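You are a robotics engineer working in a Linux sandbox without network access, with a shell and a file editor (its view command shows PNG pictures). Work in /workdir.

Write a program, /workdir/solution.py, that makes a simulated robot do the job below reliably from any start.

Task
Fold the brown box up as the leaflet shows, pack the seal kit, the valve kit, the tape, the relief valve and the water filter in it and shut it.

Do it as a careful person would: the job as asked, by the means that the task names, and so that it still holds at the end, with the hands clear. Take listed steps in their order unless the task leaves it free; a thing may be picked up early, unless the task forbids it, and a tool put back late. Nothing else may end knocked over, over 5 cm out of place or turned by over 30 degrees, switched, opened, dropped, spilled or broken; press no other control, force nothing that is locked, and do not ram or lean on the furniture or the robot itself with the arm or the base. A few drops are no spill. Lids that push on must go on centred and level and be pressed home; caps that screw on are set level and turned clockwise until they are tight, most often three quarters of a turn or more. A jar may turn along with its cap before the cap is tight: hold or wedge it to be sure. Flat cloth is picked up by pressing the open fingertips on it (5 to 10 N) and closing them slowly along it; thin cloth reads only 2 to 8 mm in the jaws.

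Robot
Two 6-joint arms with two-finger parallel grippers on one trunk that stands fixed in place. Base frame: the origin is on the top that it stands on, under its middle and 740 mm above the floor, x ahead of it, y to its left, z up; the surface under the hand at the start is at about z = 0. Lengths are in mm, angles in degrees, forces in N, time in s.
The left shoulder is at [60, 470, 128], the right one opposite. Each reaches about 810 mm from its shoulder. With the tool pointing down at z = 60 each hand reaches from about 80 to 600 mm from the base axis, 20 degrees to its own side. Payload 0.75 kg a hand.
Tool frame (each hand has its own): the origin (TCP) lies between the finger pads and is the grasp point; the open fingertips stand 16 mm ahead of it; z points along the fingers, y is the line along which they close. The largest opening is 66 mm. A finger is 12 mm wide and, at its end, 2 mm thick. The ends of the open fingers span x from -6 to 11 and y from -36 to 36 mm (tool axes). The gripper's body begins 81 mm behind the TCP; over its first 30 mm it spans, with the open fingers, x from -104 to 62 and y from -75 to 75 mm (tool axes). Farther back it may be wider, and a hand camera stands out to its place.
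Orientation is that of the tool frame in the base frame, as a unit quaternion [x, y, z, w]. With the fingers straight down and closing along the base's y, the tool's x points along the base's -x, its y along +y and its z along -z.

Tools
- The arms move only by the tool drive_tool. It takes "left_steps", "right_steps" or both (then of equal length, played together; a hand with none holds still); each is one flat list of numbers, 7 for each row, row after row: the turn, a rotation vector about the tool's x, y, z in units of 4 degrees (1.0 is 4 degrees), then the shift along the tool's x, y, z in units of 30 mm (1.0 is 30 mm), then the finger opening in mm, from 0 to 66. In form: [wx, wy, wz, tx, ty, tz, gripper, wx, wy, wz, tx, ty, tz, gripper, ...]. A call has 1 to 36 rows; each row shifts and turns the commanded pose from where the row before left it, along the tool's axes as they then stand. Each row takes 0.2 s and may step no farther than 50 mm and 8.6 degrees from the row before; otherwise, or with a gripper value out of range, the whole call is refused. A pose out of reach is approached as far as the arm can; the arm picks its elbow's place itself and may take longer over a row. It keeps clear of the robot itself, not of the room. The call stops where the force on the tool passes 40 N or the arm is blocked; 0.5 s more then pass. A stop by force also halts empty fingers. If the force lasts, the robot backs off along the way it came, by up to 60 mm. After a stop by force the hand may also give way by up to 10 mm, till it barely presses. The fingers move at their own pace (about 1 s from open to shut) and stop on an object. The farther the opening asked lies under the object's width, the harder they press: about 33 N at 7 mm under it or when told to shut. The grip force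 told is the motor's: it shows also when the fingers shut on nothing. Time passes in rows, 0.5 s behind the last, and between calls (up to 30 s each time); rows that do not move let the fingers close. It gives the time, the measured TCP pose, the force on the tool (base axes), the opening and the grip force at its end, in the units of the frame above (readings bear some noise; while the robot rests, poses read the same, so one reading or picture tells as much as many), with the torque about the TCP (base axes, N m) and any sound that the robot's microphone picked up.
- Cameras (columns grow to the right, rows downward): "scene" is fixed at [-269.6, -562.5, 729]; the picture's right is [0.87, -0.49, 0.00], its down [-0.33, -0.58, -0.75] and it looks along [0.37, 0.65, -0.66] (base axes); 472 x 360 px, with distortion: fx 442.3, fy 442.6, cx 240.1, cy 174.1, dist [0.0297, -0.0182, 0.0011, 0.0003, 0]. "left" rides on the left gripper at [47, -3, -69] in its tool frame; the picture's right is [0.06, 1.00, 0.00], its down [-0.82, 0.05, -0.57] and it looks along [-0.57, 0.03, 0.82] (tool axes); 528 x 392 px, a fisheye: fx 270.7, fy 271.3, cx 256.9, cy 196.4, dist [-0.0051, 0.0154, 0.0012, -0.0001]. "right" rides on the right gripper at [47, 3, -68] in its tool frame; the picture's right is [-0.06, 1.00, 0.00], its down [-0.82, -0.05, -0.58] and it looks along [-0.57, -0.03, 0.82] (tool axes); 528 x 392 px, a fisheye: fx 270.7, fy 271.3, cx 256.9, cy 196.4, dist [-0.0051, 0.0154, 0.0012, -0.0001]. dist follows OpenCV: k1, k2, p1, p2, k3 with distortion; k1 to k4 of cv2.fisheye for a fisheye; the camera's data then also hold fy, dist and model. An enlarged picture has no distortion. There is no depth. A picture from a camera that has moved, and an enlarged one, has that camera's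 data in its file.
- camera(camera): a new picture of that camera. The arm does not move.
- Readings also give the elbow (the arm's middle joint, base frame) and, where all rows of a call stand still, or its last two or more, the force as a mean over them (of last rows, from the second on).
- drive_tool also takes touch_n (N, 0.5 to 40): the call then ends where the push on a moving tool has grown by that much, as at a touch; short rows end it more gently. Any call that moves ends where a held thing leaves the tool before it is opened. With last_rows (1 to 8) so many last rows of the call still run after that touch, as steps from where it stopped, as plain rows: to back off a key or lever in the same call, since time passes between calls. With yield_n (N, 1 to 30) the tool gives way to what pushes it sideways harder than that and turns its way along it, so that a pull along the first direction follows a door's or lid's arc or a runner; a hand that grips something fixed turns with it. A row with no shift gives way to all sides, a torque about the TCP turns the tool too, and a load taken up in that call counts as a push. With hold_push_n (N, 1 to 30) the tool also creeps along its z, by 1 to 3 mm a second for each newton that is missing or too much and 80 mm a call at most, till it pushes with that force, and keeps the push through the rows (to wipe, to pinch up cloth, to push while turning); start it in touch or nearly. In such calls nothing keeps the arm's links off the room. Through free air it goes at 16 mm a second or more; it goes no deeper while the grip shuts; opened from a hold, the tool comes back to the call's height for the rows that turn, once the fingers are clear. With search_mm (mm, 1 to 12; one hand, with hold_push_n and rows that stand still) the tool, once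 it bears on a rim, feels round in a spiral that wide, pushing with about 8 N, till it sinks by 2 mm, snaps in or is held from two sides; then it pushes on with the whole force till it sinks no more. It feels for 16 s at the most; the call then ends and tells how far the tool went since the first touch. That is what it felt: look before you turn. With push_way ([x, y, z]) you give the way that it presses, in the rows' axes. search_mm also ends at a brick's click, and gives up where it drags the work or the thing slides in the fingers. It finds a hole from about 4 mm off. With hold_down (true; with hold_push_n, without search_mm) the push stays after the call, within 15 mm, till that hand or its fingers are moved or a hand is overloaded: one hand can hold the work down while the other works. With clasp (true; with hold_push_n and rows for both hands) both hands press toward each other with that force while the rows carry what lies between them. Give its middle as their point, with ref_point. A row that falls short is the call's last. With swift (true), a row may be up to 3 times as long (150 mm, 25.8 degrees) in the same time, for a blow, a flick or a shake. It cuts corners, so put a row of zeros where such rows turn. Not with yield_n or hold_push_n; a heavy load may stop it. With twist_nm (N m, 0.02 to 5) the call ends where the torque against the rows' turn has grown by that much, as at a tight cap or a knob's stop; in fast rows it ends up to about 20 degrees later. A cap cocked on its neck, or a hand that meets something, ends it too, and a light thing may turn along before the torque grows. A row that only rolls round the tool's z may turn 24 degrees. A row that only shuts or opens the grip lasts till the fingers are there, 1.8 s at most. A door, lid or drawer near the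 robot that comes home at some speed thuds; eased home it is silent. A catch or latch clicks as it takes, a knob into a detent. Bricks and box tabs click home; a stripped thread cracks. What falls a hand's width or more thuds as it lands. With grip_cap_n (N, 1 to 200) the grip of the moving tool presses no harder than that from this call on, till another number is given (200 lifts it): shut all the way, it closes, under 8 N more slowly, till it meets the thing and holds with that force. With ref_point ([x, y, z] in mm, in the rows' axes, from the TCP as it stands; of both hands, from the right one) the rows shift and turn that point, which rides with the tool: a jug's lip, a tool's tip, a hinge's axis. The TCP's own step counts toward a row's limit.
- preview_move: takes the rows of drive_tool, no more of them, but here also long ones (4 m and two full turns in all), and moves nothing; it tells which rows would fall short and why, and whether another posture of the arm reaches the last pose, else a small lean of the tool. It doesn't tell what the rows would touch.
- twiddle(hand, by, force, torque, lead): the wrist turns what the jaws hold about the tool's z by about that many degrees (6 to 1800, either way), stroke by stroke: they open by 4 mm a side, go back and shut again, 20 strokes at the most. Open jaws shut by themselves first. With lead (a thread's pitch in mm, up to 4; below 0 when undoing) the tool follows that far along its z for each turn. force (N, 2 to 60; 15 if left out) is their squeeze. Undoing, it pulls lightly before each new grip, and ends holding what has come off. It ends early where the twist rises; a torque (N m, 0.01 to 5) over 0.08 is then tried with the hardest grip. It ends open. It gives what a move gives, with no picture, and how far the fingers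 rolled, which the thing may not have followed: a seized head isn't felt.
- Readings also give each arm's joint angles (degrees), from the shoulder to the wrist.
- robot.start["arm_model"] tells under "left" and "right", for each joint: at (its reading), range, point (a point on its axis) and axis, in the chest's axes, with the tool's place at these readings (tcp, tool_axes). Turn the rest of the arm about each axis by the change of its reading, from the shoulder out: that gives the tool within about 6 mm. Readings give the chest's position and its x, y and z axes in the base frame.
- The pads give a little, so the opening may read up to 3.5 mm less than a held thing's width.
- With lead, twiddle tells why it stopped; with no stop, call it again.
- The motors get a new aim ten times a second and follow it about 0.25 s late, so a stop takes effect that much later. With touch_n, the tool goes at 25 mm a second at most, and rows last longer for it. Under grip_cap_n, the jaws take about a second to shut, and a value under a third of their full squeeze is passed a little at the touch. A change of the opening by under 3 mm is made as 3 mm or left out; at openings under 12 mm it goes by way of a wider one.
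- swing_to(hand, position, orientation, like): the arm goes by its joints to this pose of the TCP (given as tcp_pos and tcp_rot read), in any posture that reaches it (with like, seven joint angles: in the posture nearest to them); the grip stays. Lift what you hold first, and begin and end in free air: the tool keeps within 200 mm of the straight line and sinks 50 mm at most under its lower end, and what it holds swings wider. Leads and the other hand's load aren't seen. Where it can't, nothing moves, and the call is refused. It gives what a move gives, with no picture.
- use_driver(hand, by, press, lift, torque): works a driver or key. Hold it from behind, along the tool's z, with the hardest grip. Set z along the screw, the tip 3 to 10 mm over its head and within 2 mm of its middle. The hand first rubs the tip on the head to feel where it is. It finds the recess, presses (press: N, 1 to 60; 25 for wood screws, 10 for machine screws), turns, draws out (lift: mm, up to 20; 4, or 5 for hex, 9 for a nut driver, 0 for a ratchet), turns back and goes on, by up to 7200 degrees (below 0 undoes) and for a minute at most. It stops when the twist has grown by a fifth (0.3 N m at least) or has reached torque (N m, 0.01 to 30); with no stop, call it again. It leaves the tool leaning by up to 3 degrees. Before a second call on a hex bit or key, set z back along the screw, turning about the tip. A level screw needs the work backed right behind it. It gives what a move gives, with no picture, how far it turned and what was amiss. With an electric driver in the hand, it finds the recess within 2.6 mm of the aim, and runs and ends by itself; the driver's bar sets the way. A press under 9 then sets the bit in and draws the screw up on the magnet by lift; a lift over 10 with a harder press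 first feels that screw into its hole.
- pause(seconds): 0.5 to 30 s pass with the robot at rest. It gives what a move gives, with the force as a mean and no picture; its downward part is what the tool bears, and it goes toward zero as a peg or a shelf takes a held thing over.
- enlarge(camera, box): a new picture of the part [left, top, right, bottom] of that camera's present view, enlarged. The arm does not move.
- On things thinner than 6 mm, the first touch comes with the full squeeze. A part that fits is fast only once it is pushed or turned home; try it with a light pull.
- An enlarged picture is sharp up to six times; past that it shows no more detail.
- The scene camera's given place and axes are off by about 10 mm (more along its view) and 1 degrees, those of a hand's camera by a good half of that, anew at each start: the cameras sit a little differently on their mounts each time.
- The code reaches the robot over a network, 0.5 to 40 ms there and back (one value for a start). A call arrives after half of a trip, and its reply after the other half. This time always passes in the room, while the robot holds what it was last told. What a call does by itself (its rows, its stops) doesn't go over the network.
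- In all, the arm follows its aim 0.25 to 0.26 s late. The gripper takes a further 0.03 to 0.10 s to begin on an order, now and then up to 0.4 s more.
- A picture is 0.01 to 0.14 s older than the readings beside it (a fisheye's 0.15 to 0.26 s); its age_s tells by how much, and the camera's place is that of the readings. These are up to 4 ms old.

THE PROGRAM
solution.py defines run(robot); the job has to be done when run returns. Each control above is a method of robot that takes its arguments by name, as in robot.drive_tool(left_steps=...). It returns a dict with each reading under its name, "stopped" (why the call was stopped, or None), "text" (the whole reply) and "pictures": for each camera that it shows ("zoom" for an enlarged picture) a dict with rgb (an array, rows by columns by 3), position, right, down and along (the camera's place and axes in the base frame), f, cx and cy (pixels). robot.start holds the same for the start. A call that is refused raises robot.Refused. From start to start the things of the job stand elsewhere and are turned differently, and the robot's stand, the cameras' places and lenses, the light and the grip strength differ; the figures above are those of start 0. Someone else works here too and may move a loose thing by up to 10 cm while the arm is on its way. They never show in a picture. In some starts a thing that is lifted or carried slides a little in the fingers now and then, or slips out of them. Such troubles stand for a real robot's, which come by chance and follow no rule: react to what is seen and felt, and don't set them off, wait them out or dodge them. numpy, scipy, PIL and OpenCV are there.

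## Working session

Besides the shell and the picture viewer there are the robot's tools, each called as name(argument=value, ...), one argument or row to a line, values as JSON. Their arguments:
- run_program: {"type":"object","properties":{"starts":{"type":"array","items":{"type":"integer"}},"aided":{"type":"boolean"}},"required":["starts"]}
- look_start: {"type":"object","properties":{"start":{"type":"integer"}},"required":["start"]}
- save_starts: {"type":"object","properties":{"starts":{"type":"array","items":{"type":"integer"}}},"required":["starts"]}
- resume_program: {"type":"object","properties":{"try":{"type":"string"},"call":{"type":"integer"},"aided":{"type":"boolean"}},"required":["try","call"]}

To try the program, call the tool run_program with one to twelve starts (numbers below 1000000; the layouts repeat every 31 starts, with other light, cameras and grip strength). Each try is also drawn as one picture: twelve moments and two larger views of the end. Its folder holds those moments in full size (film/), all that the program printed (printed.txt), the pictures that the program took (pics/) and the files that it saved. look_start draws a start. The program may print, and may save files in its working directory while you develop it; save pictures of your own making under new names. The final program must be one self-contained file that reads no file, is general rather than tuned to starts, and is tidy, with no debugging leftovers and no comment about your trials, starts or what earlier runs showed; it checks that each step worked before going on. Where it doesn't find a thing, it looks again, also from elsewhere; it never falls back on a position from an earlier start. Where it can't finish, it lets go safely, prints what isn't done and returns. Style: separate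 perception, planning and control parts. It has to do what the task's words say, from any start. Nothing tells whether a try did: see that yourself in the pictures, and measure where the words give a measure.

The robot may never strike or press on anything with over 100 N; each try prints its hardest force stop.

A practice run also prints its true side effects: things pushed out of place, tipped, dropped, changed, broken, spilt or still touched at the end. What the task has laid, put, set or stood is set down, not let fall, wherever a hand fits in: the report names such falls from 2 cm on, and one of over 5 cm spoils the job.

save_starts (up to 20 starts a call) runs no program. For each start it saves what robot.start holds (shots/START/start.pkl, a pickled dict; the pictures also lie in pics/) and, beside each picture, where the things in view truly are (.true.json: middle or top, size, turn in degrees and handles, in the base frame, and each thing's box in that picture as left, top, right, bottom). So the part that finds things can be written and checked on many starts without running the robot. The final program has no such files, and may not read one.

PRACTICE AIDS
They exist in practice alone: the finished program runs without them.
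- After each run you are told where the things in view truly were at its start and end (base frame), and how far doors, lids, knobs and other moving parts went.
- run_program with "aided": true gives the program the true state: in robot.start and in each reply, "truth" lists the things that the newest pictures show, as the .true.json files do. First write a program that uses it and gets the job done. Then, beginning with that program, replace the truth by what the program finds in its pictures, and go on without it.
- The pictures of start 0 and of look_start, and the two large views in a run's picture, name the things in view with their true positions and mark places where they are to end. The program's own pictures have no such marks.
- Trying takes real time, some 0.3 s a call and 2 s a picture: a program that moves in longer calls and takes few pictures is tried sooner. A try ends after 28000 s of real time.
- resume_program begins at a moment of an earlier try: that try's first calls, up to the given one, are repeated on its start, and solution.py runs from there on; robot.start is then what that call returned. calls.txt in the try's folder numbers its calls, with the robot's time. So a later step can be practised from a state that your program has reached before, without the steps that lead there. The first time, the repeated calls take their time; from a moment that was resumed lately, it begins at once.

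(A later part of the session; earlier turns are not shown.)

```bash
cd /workdir && wc -l src/*.py dev/*.py && cat src/h_job.py
```

```text
   140 src/a_geometry.py
   212 src/b_models.py
   461 src/c_perception.py
   429 src/e_planning.py
   210 src/f_control.py
   270 src/g_cell.py
   558 src/h_job.py
    56 dev/ctl.py
   127 dev/dbg.py
     2 dev/e.py
    40 dev/fit0.py
    26 dev/kin.py
    98 dev/lib0.py
    29 dev/off.py
     2 dev/s2.py
    17 dev/t_loc.py
    21 dev/t_sp.py
    17 dev/t_start.py
  2715 total


# ======================================================================================
# The job
# ======================================================================================

class Job:
    """The steps of the leaflet, the packing and the shutting."""

    REAR_SPOTS = [vec(x, y, CARD) for x in (-55, -30, 0, 30, 55) for y in (20, 35, 45)]
    LOCKED = {"front": 90, "rim": 82, "inner": 98}

    def __init__(self, cell):
        self.cell = cell
        self.mirror = np.sign(cell.back.kinematics.shoulder[1])
        self.far, self.near = ("right", "left") if self.mirror > 0 else ("left", "right")
        self.packed = {}        # places of the spares that are in, in the box's frame

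    @property
    def box(self):
        return self.cell.box

    def expect(self, angles):
        self.cell.room.box = self.box.folded(angles)

    def station(self, x, y, yaw):
        """The box at a place that is given as for a lid that points to the robot's left."""
        yaw = self.box.yaw + wrap(90 - self.mirror * (90 - yaw) - self.box.yaw)
        return replace(self.box, x=x, y=self.mirror * y, yaw=yaw)

    def take_stand(self, styles, motion, spots, press, boxes, spared, folders=None):
        """Brings one hand over the start of a motion while the other presses the base down at one of the spots.

        Gives the hand that is to move and the style of motion that suits it.
        """
        cell, motions, plans = self.cell, [motion(style) for style in styles], []
        for folder in folders or (cell.back, cell.front):
            holder = cell.other(folder)
            holds = pressing_aims(boxes[0], spots, holder.kinematics.shoulder)
            merit, chosen, hold = best_pair(cell.assess(folder, motions, boxes[:1]),
                                            cell.assess(holder, [[aim] for aim in holds], boxes, spared))
            plans.append((merit, chosen, folder, holder, holds[hold]))
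            if merit > 12:
                break
        merit, chosen, folder, holder, hold = max(plans, key=lambda plan: plan[0])
        if merit < -2:
            raise Trouble("the hands have no room to work together")
        cell.approach({folder: motions[chosen][0], holder: hold.moved(20 * Z)})
        self.hold(holder, carried(hold, boxes[0], self.box), press)
        return folder, styles[chosen]

    @staticmethod
    def hold(holder, aim, press):
        holder.follow([aim.moved(3 * Z), aim.moved(ZERO, speed=20), aim.moved(ZERO, force=-press * Z)])

    @staticmethod
    def check_grip(arm, name, least=0.8, most=6.0):
        if not least < arm.read("finger_gap") < most:
            raise Trouble(f"the {name} is not between the fingers")

    def work(self, folder, aims, speed=60.0):
        """Moves the folding hand while the holding hand leans against its push."""
        holder = self.cell.other(folder)
        steps = folder.steps_along(aims, speed)
        against = [(holder.q, replace(holder.aim, force=holder.aim.force * Z - aim.force * vec(0.55, 0.55, 0)))
                   for _, aim in steps]
        return play({folder: steps, holder: against})

    def withdraw(self, heights):
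        """Lifts hands straight up to the given heights."""
        play({arm: arm.steps_along([arm.aim.moved(ZERO), arm.aim.moved(max(0, z - arm.aim.point[2]) * Z)], 100)
              for arm, z in heights.items()})

    def lift_edge(self, folder, aims):
        """Runs `lifting_aims` at the height at which the finger feels the table, and lets go."""
        folder.follow([aims[0].moved(5 * Z), aims[0]])
        level = np.clip(folder.miss()[2], -2, 3) * Z
        show(folder, "down")
        self.work(folder, [replace(aims[1], point=aims[1].point + level)])
        show(folder, "push")
        self.work(folder, [replace(aim, point=aim.point + level) for aim in aims[2:]])
        show(folder, "lift")
        self.work(folder, [aim.moved(12 * unit(aims[0].point - aims[1].point)) for aim in aims[:3:-1]], 90)

    def overfold(self, folder, name, style):
        """Pushes a side far over, holds it until the crease has set and backs off along the same way."""
        aims, outward = folding_aims(self.box, name, *style, 156), self.box.axes @ vec(*PANELS[name].outward, 0)
        folder.follow([aims[0].moved(12 * outward + 12 * Z)], rest=3)
        self.work(folder, [aims[0].moved(7 * outward)] + aims)
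        show(folder, "over")
        for _ in range(3):
            self.cell.wait(2)
            folder.trim()
            self.work(folder, aims[-1:])
        show(folder, "held")
        self.expect({name: 91, **{ear: -36 for ear in PANELS if PANELS[ear].parent == name}})
        aims = folding_aims(self.box, name, *style, 156)
        self.work(folder, [aim.moved(4 * outward) for aim in aims[::-3]] + [aims[0].moved(12 * outward + 30 * Z)], 90)

    def fold_side(self, name):
        """Leaflet step 2."""
        cell = self.cell

        def lifting(style):
            return lifting_aims(self.box, name, name, *style, 48, (20, 17))

        def motion(style):
            aims = folding_aims(self.box.folded({name: max(24, self.box.angles[name])}), name, *style, 156)[::3]
            aims = lifting(style)[::4] + aims if self.box.angles[name] < 15 else aims
            return [aims[0].moved(28 * Z)] + aims

        spots = [PANELS[name].spot(-inside, along, CARD) for inside in (105, 120, 135, 150) for along in (-15, 0, 15)]
        folder, style = self.take_stand(list(itertools.product((0, -15, 15), (1, -1))), motion, spots, 28,
                                        [self.box, self.box.folded({name: 156})], [])
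        folds = 0
        for _ in range(6):
            if self.box.angles[name] < 15:
                self.lift_edge(folder, lifting(style))
                self.expect({name: 19})
            else:
                self.overfold(folder, name, style)
                folds += 1
            cell.measure([name])
            if folds and self.box.angles[name] > (82 if folds == 1 else 62):
                self.expect({name: 92})
                self.withdraw({cell.other(folder): 25, folder: 75})
                return
        raise Trouble(f"the {name} does not stand")

    def fold_ear(self, name):
        """Leaflet step 3."""
        cell, wall = self.cell, PANELS[name].parent
        up = vec(*PANELS[wall].outward, 0)

        def plan(index):
            box = self.box.folded({name: max(0, self.box.angles[name])})
            grip = pinching_aims(box, name, [PANELS[name].spot(44, 0) + 7 * up], -up)[index]
            out, inner = box.directions(name)
            return (grip.moved(-24 * inner - 8 * out, gap=OPEN), replace(grip, gap=40.0),
                    [carried(grip, box, there, name) for there in passing(box, {name: 154}, 23)])

        def motion(index):
            astride, _, turning = plan(index)
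            return [astride.backed(40)] + turning[:1] + turning[2::4]

        spots = [vec(x, y, CARD) for x in (-45, 0, 45) for y in (-165, -110, -50, 0, 50, 110)]
        folder, index = self.take_stand(range(10), motion, spots, 18,
                                        [self.box.folded({name: angle}) for angle in (0, 154)], STANDING)
        astride, grip, turning = plan(index)
        folder.follow([astride.backed(30), astride, grip])
        folder.grip(0, grip_cap_n=10)
        show(folder, "grip")
        self.check_grip(folder, name)
        self.expect({name: 40})
        self.work(folder, turning)
        cell.wait(6)
        show(folder, "held")
        self.check_grip(folder, name)
        self.expect({name: 89})
        folder.follow([aim for aim in turning[::-1] if aim.box.angles[name] > 88])
        folder.grip(26, grip_cap_n=200)
        folder.follow([folder.aim.backed(45)], 100)
        self.withdraw({cell.other(folder): 25})
        cell.measure()

    def lift_front(self):
        """Leaflet step 4."""
        cell = self.cell
        if sliding_room(cell.room, self.box, vec(self.box.x, self.box.y, self.box.yaw)[None], FRONT)[0] < 6:
            self.slide_to(170, 190, 0, FRONT)

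        def lifting(box, side):
            if box.point("inner", PANELS["inner"].spot(50, 0))[2] < 7:
                return lifting_aims(box.folded({"front": 0}), "front", "inner", 0, side, 42, (14, 9))
            return lifting_aims(box, "front", "inner", 0, side, 84, (5, 0), lean=26)

        def motion(side):
            aims = lifting(self.box, side)
            return [aims[0].moved(25 * Z)] + aims[::4] + lifting(self.box.folded({"front": 9}), side)[::4]

        folder, side = self.take_stand((1, -1), motion, self.REAR_SPOTS, 26, [self.box], STANDING, [cell.front])
        for _ in range(6):
            self.lift_edge(folder, lifting(self.box, side))
            self.expect({"front": 40 if self.box.angles["front"] > 3 else 9})
            cell.measure(["front"])
            if self.box.angles["front"] > 30:
                self.withdraw({cell.back: 70, folder: 75})
                return
        raise Trouble("the front wall does not rise")

    def roll_front(self):
        """Leaflet steps 5 and 6."""
        cell, outward = self.cell, self.box.axes @ -Y

        def motion(side):
            return [rolling_aims(self.box, side)[0].moved(16 * outward + 5 * Z)] + rolling_aims(self.box, side)[::3]

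        folder, side = self.take_stand((1, -1), motion, self.REAR_SPOTS, 22, [self.box], STANDING, [cell.front])
        cell.measure([], ["front"])
        aims = rolling_aims(self.box, side)
        folder.follow([aims[0].moved(7 * outward)])
        self.work(folder, aims[:6])
        self.work(folder, aims[6:], 30)
        show(folder, "rolled")
        self.expect(self.LOCKED)
        clicks = 0
        for lean in (0, 9) * 5:
            if clicks < 2:
                clicks += folder.follow([latching_aim(self.box, side, lean)], 8, rest=2).count("click")
                show(folder, lean)
        folder.grip(30)
        self.withdraw({cell.back: 70, folder: 70})
        cell.measure(["front"] if clicks < 2 else [])
        if self.box.angles["front"] < 82:
            self.expect({"rim": 45, "inner": 55})
            raise Trouble("the tabs have not clicked home")
        self.expect(self.LOCKED)

    def take_front(self):
        """The front hand pinches the double wall."""
        cell, arm = self.cell, self.cell.front

        def motion(side):
            grip = Aim(self.box.at(0, -78, 28), across(self.box, "front", 2, side), 30.0)
            return [grip.backed(40), grip]

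        side = cell.choose(arm, (1, -1), motion)
        cell.approach({arm: motion(side)[0]})
        arm.follow(motion(side))
        arm.grip(0)
        self.check_grip(arm, "front wall", 5, 13)
        return motion(side)[1]

    def raise_back(self):
        """Leaflet step 7. The front hand draws the lid clear, rocks it off the table and keeps hold of the box."""
        cell, holder, folder = self.cell, self.cell.front, self.cell.back
        cell.travel({folder: cell.resting(folder)})
        grip, box = self.take_front(), self.box
        stages = [box.tipped(-rock, "front").folded({"back": min(bend, 90), "lid": max(bend - 90, 0)})
                  for rock, bend in zip((15, 15, 14, 12, 9, 6, 3, 0, 0, 0), np.linspace(0, 110, 10))]

        def raising(style):
            return raising_aims(stages, "flap", *style, 7, 25)

        holder.follow([carried(grip, box, box.tipped(-20, "front"))], 15)
        cell.room.box = stages[0]
        show(holder, "rocked")
        aims = raising(cell.choose(folder, list(itertools.product((0, -50, 50), (1, -1), (10, 0))), raising))
        outward = box.axes @ Y
        cell.travel({folder: aims[0].moved(22 * outward)})
        folder.trim()
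        self.work(folder, aims[:1], 30)
        show(folder, "behind")
        together({folder: aims, holder: [
            replace(carried(grip, box, there.tipped(there.tip / 3, "front")), force=-aim.force * vec(1, 1, 0))
            for there, aim in zip(stages, aims)]}, 70)
        cell.wait(5)
        show(folder, "up")
        cell.room.box = box.folded({"back": 44, "lid": 3})
        back = [box.folded({"back": bend}) for bend in (90, 75, 60, 47)]
        self.work(folder, [aim.moved(ZERO, tool=folder.aim.tool) for aim in
                           (carried(folder.aim, stages[-1], there, "flap") for there in back)], 90)
        folder.shift(15 * outward + 60 * Z)
        holder.grip(30)
        self.withdraw({holder: 70})
        cell.measure(["back"], ["lid"], 8)
        if self.box.angles["back"] + self.box.angles["lid"] < 22:
            raise Trouble("the back wall does not stand")

    def press_base(self):
        """The front hand holds the box down near its back wall, leaning out of the other hand's way."""
        cell, arm, box = self.cell, self.cell.front, self.box
        if arm.aim.force[2] < -20:
            return
        holds = [aim for aim in pressing_aims(box, [vec(0, 60, CARD)], arm.kinematics.shoulder)
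                 if aim.tool[:, 2] @ box.axes @ Y > 0.33]
        hold = holds[cell.assess(arm, [[aim] for aim in holds], spared=HINGES)[0].argmax()]
        cell.approach({arm: hold.backed(40)})
        self.hold(arm, carried(hold, box, self.box), 31)
        cell.measure([], ["back", "lid"])

    def turn_panel(self, folder, name, grip, stages, seconds, resting):
        """Pinches a panel, takes it through the stages, holds it there and lets it go where it rests."""
        box = self.box
        folder.follow([grip])
        folder.grip(0)
        show(folder, "grip")
        self.check_grip(folder, name)
        self.work(folder, [carried(grip, box, there, name) for there in stages])
        self.cell.wait(seconds)
        show(folder, "held")
        self.check_grip(folder, name)
        folder.follow([carried(grip, box, there, name) for there in passing(stages[-1], resting, 8)])
        folder.grip(30)
        self.expect(resting)
        folder.follow([folder.aim.backed(32)])
        show(folder, "off")

    def fold_wing(self, name):
        """Leaflet step 8, first half."""
        self.press_base()
        cell, folder, box = self.cell, self.cell.back, self.box
        stages = passing(box, {name: 116}, 19)
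        grips = [replace(grip, gap=50.0) for grip in
                 pinching_aims(box, name, [vec(PANELS[name].outward[0] * 134, 257, 0)], -Y, (0,))]
        index = cell.choose(folder, (0, 1), lambda index: [grips[index].backed(40)] + [
            carried(grips[index], box, there, name) for there in stages[::3]] + creasing_aims(box, name, 1 - 2 * index))
        cell.travel({folder: grips[index].backed(40)})
        folder.trim()
        self.turn_panel(folder, name, grips[index], stages, 4, {name: 65})
        aims = creasing_aims(box, name, 1 - 2 * index)
        self.work(folder, aims[:4])
        show(folder, "swept")
        self.work(folder, aims[4:])
        cell.wait(6)
        show(folder, f"flat {folder.read('finger_gap')} {folder.read('finger_force')}")
        folder.grip(22)
        self.work(folder, [aim.moved(ZERO) for aim in aims[3::-1]])
        self.expect({name: 93})
        cell.measure([name], ["back", "lid"])
        if self.box.angles[name] < 78:
            raise Trouble(f"the {name} has sprung back")

    def fold_flap(self):
        """Leaflet step 8, second half. The lid is laid back meanwhile, which spares the wrist."""
        self.press_base()
        cell, folder, box = self.cell, self.cell.back, self.box

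        def plan(style):
            along, side, back = style
            grip = pinching_aims(box, "flap", [vec(along, 316, 0)], -Y, (0,))[side]
            return replace(grip, gap=50.0), passing(box, {"flap": 112, "back": back}, 16)

        def motion(style):
            grip, stages = plan(style)
            return [grip.backed(40)] + [carried(grip, box, there, "flap") for there in stages[::3]]

        grip, stages = plan(cell.choose(folder, list(itertools.product((0, -40, 40), (0, 1), (40, 30, 20))), motion))
        cell.travel({folder: grip.backed(40)})
        folder.trim()
        self.turn_panel(folder, "flap", grip, stages, 6, {"flap": 62, "back": box.angles["back"]})
        cell.measure(["back", "flap"], ["lid"])
        if self.box.angles["flap"] < 45:
            raise Trouble("the flap has sprung back")
        cell.front.follow([cell.front.aim.moved(ZERO), cell.front.aim.backed(40)])
        cell.travel({folder: cell.resting(folder)})

    def reach_for(self, name, place):
        """Brings the open front hand over a spare and looks again from there; gives the aim to take it at."""
        cell, arm = self.cell, self.cell.front

        def taking(side):
            return taking_aim(place, cell.room.level(place), side, min(OPEN, SPARES[name].size[1] + 20),
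                              arm.kinematics.shoulder)

        for _ in range(4):
            place = replace(place, yaw=self.box.yaw + 90) if name == "tape" else place
            side = cell.choose(arm, (1, -1), lambda side: [taking(side).backed(75), taking(side).backed(40)], HINGES)
            cell.travel({arm: taking(side).backed(75, gap=OPEN)})
            arm.trim()
            cell.wait()
            seen = cell.spot_spare(name, [cell.look(arm)], place, 110)
            if not seen:
                place = cell.hunt_spare(name)
                continue
            before, place = place, replace(seen, yaw=place.yaw + (name != "tape") * wrap(seen.yaw - place.yaw, 180))
            if place.off(before) < 25:
                return taking(side)
        raise Trouble(f"the {name} does not stay under the hand")

    def stow(self, name):
        """Carries the held spare to its berth and sets it down; gives the berth in the base frame."""
        cell, arm, width = self.cell, self.cell.front, SPARES[name].size[1]
        berth = free_berth(name, self.packed)

        def motion(side):
            put = taking_aim(self.box.carrying(berth), CARD, side, width + 8, arm.kinematics.shoulder)
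            return [put.backed(by, gap=None) for by in (70, 12, 0)]

        for _ in range(3):
            planned, arm.load = self.box, None
            side = cell.choose(arm, (1, -1), lambda side: [replace(aim, gap=width + 8) for aim in motion(side)], HINGES)
            arm.load = SPARES[name]
            cell.travel({arm: motion(side)[0]})
            cell.measure(slack=2)
            self.check_grip(arm, name, width - 8, width + 8)
            if self.box.off(planned) < 12:
                break
        arm.trim()
        arm.follow(motion(side)[:2])
        arm.trim()
        arm.follow(motion(side)[2:], 20)
        arm.load = None
        show(arm, "put", "x")
        arm.grip(width + 8, grip_cap_n=200)
        arm.follow(motion(side)[:1], 100, rest=1)
        return self.box.carrying(berth)

    def pack(self, name):
        cell, arm, width = self.cell, self.cell.front, SPARES[name].size[1]
        place = cell.find_spare(name)
        if wall_room(name, self.box.within(place)) < 0:
            take = self.reach_for(name, place)
            arm.follow([take.backed(40), take.backed(25), replace(take, speed=40)], 100)
            arm.grip(0, grip_cap_n=20)
            show(arm, "took", "x")
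            self.check_grip(arm, name, width - 8, width + 8)
            arm.load = SPARES[name]
            arm.shift(50 * Z, 100, gap=None)
            berth = self.stow(name)
            place = cell.spot_spare(name, [cell.look(arm)], berth, 20, 0.35) or cell.hunt_spare(name)
            if not cell.room.holds(place):
                raise Trouble(f"the {name} is not in the box")
        self.packed[name] = self.box.within(place)

    def tuck_lid(self):
        """The back hand lowers the lid; the front hand backs the box up, then bends the flap in."""
        cell, presser, tucker = self.cell, self.cell.back, self.cell.front
        cell.travel({tucker: cell.resting(tucker)})
        cell.measure([], ["back", "lid"])

        def lowering():
            return passing(self.box, {"back": 90}, 5) + passing(self.box.folded({"back": 90}), {"lid": 64}, 9)[1:]

        def tucking():
            bending = passing(lowering()[-1], {"flap": 112}, 7)
            return bending + passing(bending[-1], {"lid": 80, "flap": 104}, 5)[1:]

        def stop(style):
            return Aim(self.box.at(0, -89, 38), self.box.axes @ facing(turn(X, style[0]) @ -Z, style[1] * X), 50.0)

        stand = cell.choose(tucker, list(itertools.product((45, 38), (1, -1))), lambda style: [
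            replace(stop(style), box=lowering()[-1])] + tucking_aims(tucking(), stop(style).tool)[::3])
        style = cell.choose(presser, list(itertools.product((1, -1), (10, 0))), lambda s: lowering_aims(lowering(), *s))
        behind = 20 * self.box.axes @ Y + 22 * (self.box.angles["back"] + self.box.angles["lid"] > 90) * Z
        cell.approach({presser: lowering_aims(lowering(), *style)[0].moved(behind), tucker: stop(stand).backed(20)})
        tucker.follow([stop(stand)], 40)
        aims = lowering_aims(lowering(), *style)
        for part in (aims[:5], aims[5:9], aims[9:12], aims[12:]):
            presser.follow(part, 40)
            show(presser, "part")
            presser.trim()
        cell.room.box = lowering()[-1]
        tucker.follow([stop(stand).backed(40), tucking_aims(tucking(), tucker.aim.tool)[0].backed(35)])
        tucker.trim()
        cell.measure([], ["lid", "flap"])
        aims = tucking_aims(tucking(), tucker.aim.tool)
        tucker.follow(aims[:7], 25)
        show(tucker, "tucked")
        together({tucker: aims[7:], presser: lowering_aims(tucking()[7:], *style)}, 20)
        show(presser, "in")
        tucker.shift(-30 * self.box.axes @ Y + 15 * Z)
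        self.expect({"back": 90, "lid": 84, "flap": 92})
        return style

    def shut(self):
        """Leaflet step 9."""
        cell, presser = self.cell, self.cell.back

        def home(style):
            return lowering_aims([self.box.folded({"back": 90, "lid": 91})], *style)[0]

        if self.box.angles["back"] + self.box.angles["lid"] < 167:
            style = self.tuck_lid()
        else:
            style = cell.choose(presser, ((1, 0), (-1, 0)), lambda style: [home(style)])
            cell.approach({presser: home(style).moved(35 * Z)})
        for push in (0, 5, 10):
            presser.follow([replace(home(style), force=home(style).force - push * Z)], 20, rest=2)
            show(presser, "home")
            if presser.miss()[2] < 1.5:
                break
        self.expect({"back": 89, "lid": 91, "flap": 90})
        presser.follow([presser.aim.moved(ZERO), presser.aim.moved(80 * Z)], 30)
        cell.wait(5)
        cell.measure(["lid"])
        if self.box.angles["lid"] < 86:
            raise Trouble("the lid is not down")

    def slide_to(self, x, y, yaw, rising):
        """Takes the box by its far side and slides it to where the `rising` panels have room."""
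        cell, arm, wall = self.cell, self.cell.back, f"{self.far} side"
        goal = berth(cell.room, self.station(x, y, yaw), STANDING + rising)
        if self.box.off(goal) < 6:
            return
        places = sliding_way(cell.room, goal, [name for name in HINGES
                                               if self.box.point(name, PANELS[name].spot(30, 0))[2] > 4])

        def motion(index):
            grip = pinching_aims(self.box, wall, [PANELS[wall].spot(31, along) for along in (0, -30, 30)],
                                 -vec(*PANELS[wall].outward, 0))[index]
            return [grip.backed(45), grip] + [carried(grip, self.box, there.folded({wall: 94}), wall) for there in places]

        index = cell.assess(arm, [motion(index) for index in range(30)])[0].argmax()
        cell.approach({arm: motion(index)[0], cell.front: cell.resting(cell.front)})
        above, grip, *way = motion(index)
        arm.follow([above.backed(-10), grip])
        arm.grip(0)
        self.check_grip(arm, wall)
        arm.follow([aim.moved(Z, gap=None) for aim in (grip, *way)], 70)
        show(arm, "slid")
        arm.grip(grip.gap)
        cell.room.box = goal
        arm.follow([arm.aim.backed(45)], 100)
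        cell.measure(slack=8)
        if self.box.off(goal) > 16:
            raise Trouble("the box has not come along")

    def steps(self):
        """What is to be done, in order: its name, how, and which creases are in doubt if it fails."""
        near, far = self.near, self.far
        ears = [f"{near} front ear", f"{near} back ear", f"{far} back ear", f"{far} front ear"]
        return [(f"fold the {far} side up", partial(self.fold_side, f"{far} side"), [f"{far} side"]),
                ("slide the blank clear of the mast", partial(self.slide_to, 168, 210, 0, []), []),
                (f"fold the {near} side up", partial(self.fold_side, f"{near} side"), [f"{near} side"]),
                *[(f"fold the {ear} in", partial(self.fold_ear, ear), []) for ear in ears],
                ("fold the front wall up", self.lift_front, ["front"]),
                ("slide the lid clear of the arm", partial(self.slide_to, 175, 30, 5, HINGES), []),
                ("roll the front wall over and lock it", self.roll_front, FRONT),
                ("fold the back wall up", self.raise_back, ["back"]),
                *[(f"fold the {side} wing in", partial(self.fold_wing, f"{side} wing"), ["back", f"{side} wing"])
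                  for side in (near, far)],
                ("fold the flap in", self.fold_flap, ["back", "flap"]),
                *[(f"pack the {name}", partial(self.pack, name), []) for name in SPARES],
                ("shut the lid", self.shut, ["back", "lid", "flap"]),
                ("take the hands away", self.cell.rest, [])]

    def attempt(self, step, doubtful, tries=5):
        """Runs a step. Where it fails, lets go, looks at the box and runs it again."""
        for left in reversed(range(tries)):
            try:
                return step()
            except Trouble as trouble:
                trace(trouble)
                if not left:
                    raise
                print(f"Trying again: {trouble}.")
                self.cell.room.box = replace(self.box, tip=0.0, z=0.0)
                self.cell.let_go()
                self.cell.measure(doubtful, slack=8)


def run(robot):
    cell = Cell(robot)
    undone = ["fold the box", "pack it", "shut it"]
    try:
        cell.get_ready()
        job = Job(cell)
        undone = [name for name, _, _ in job.steps()]
        for name, step, doubtful in job.steps():
            job.attempt(step, doubtful)
            undone.remove(name)
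        print("The box is folded, packed and shut.")
    except Trouble as trouble:
        cell.let_go()
        with suppress(Trouble):
            cell.rest()
        print(f"Stopped because {trouble}. Not done: {'; '.join(undone)}.")
```

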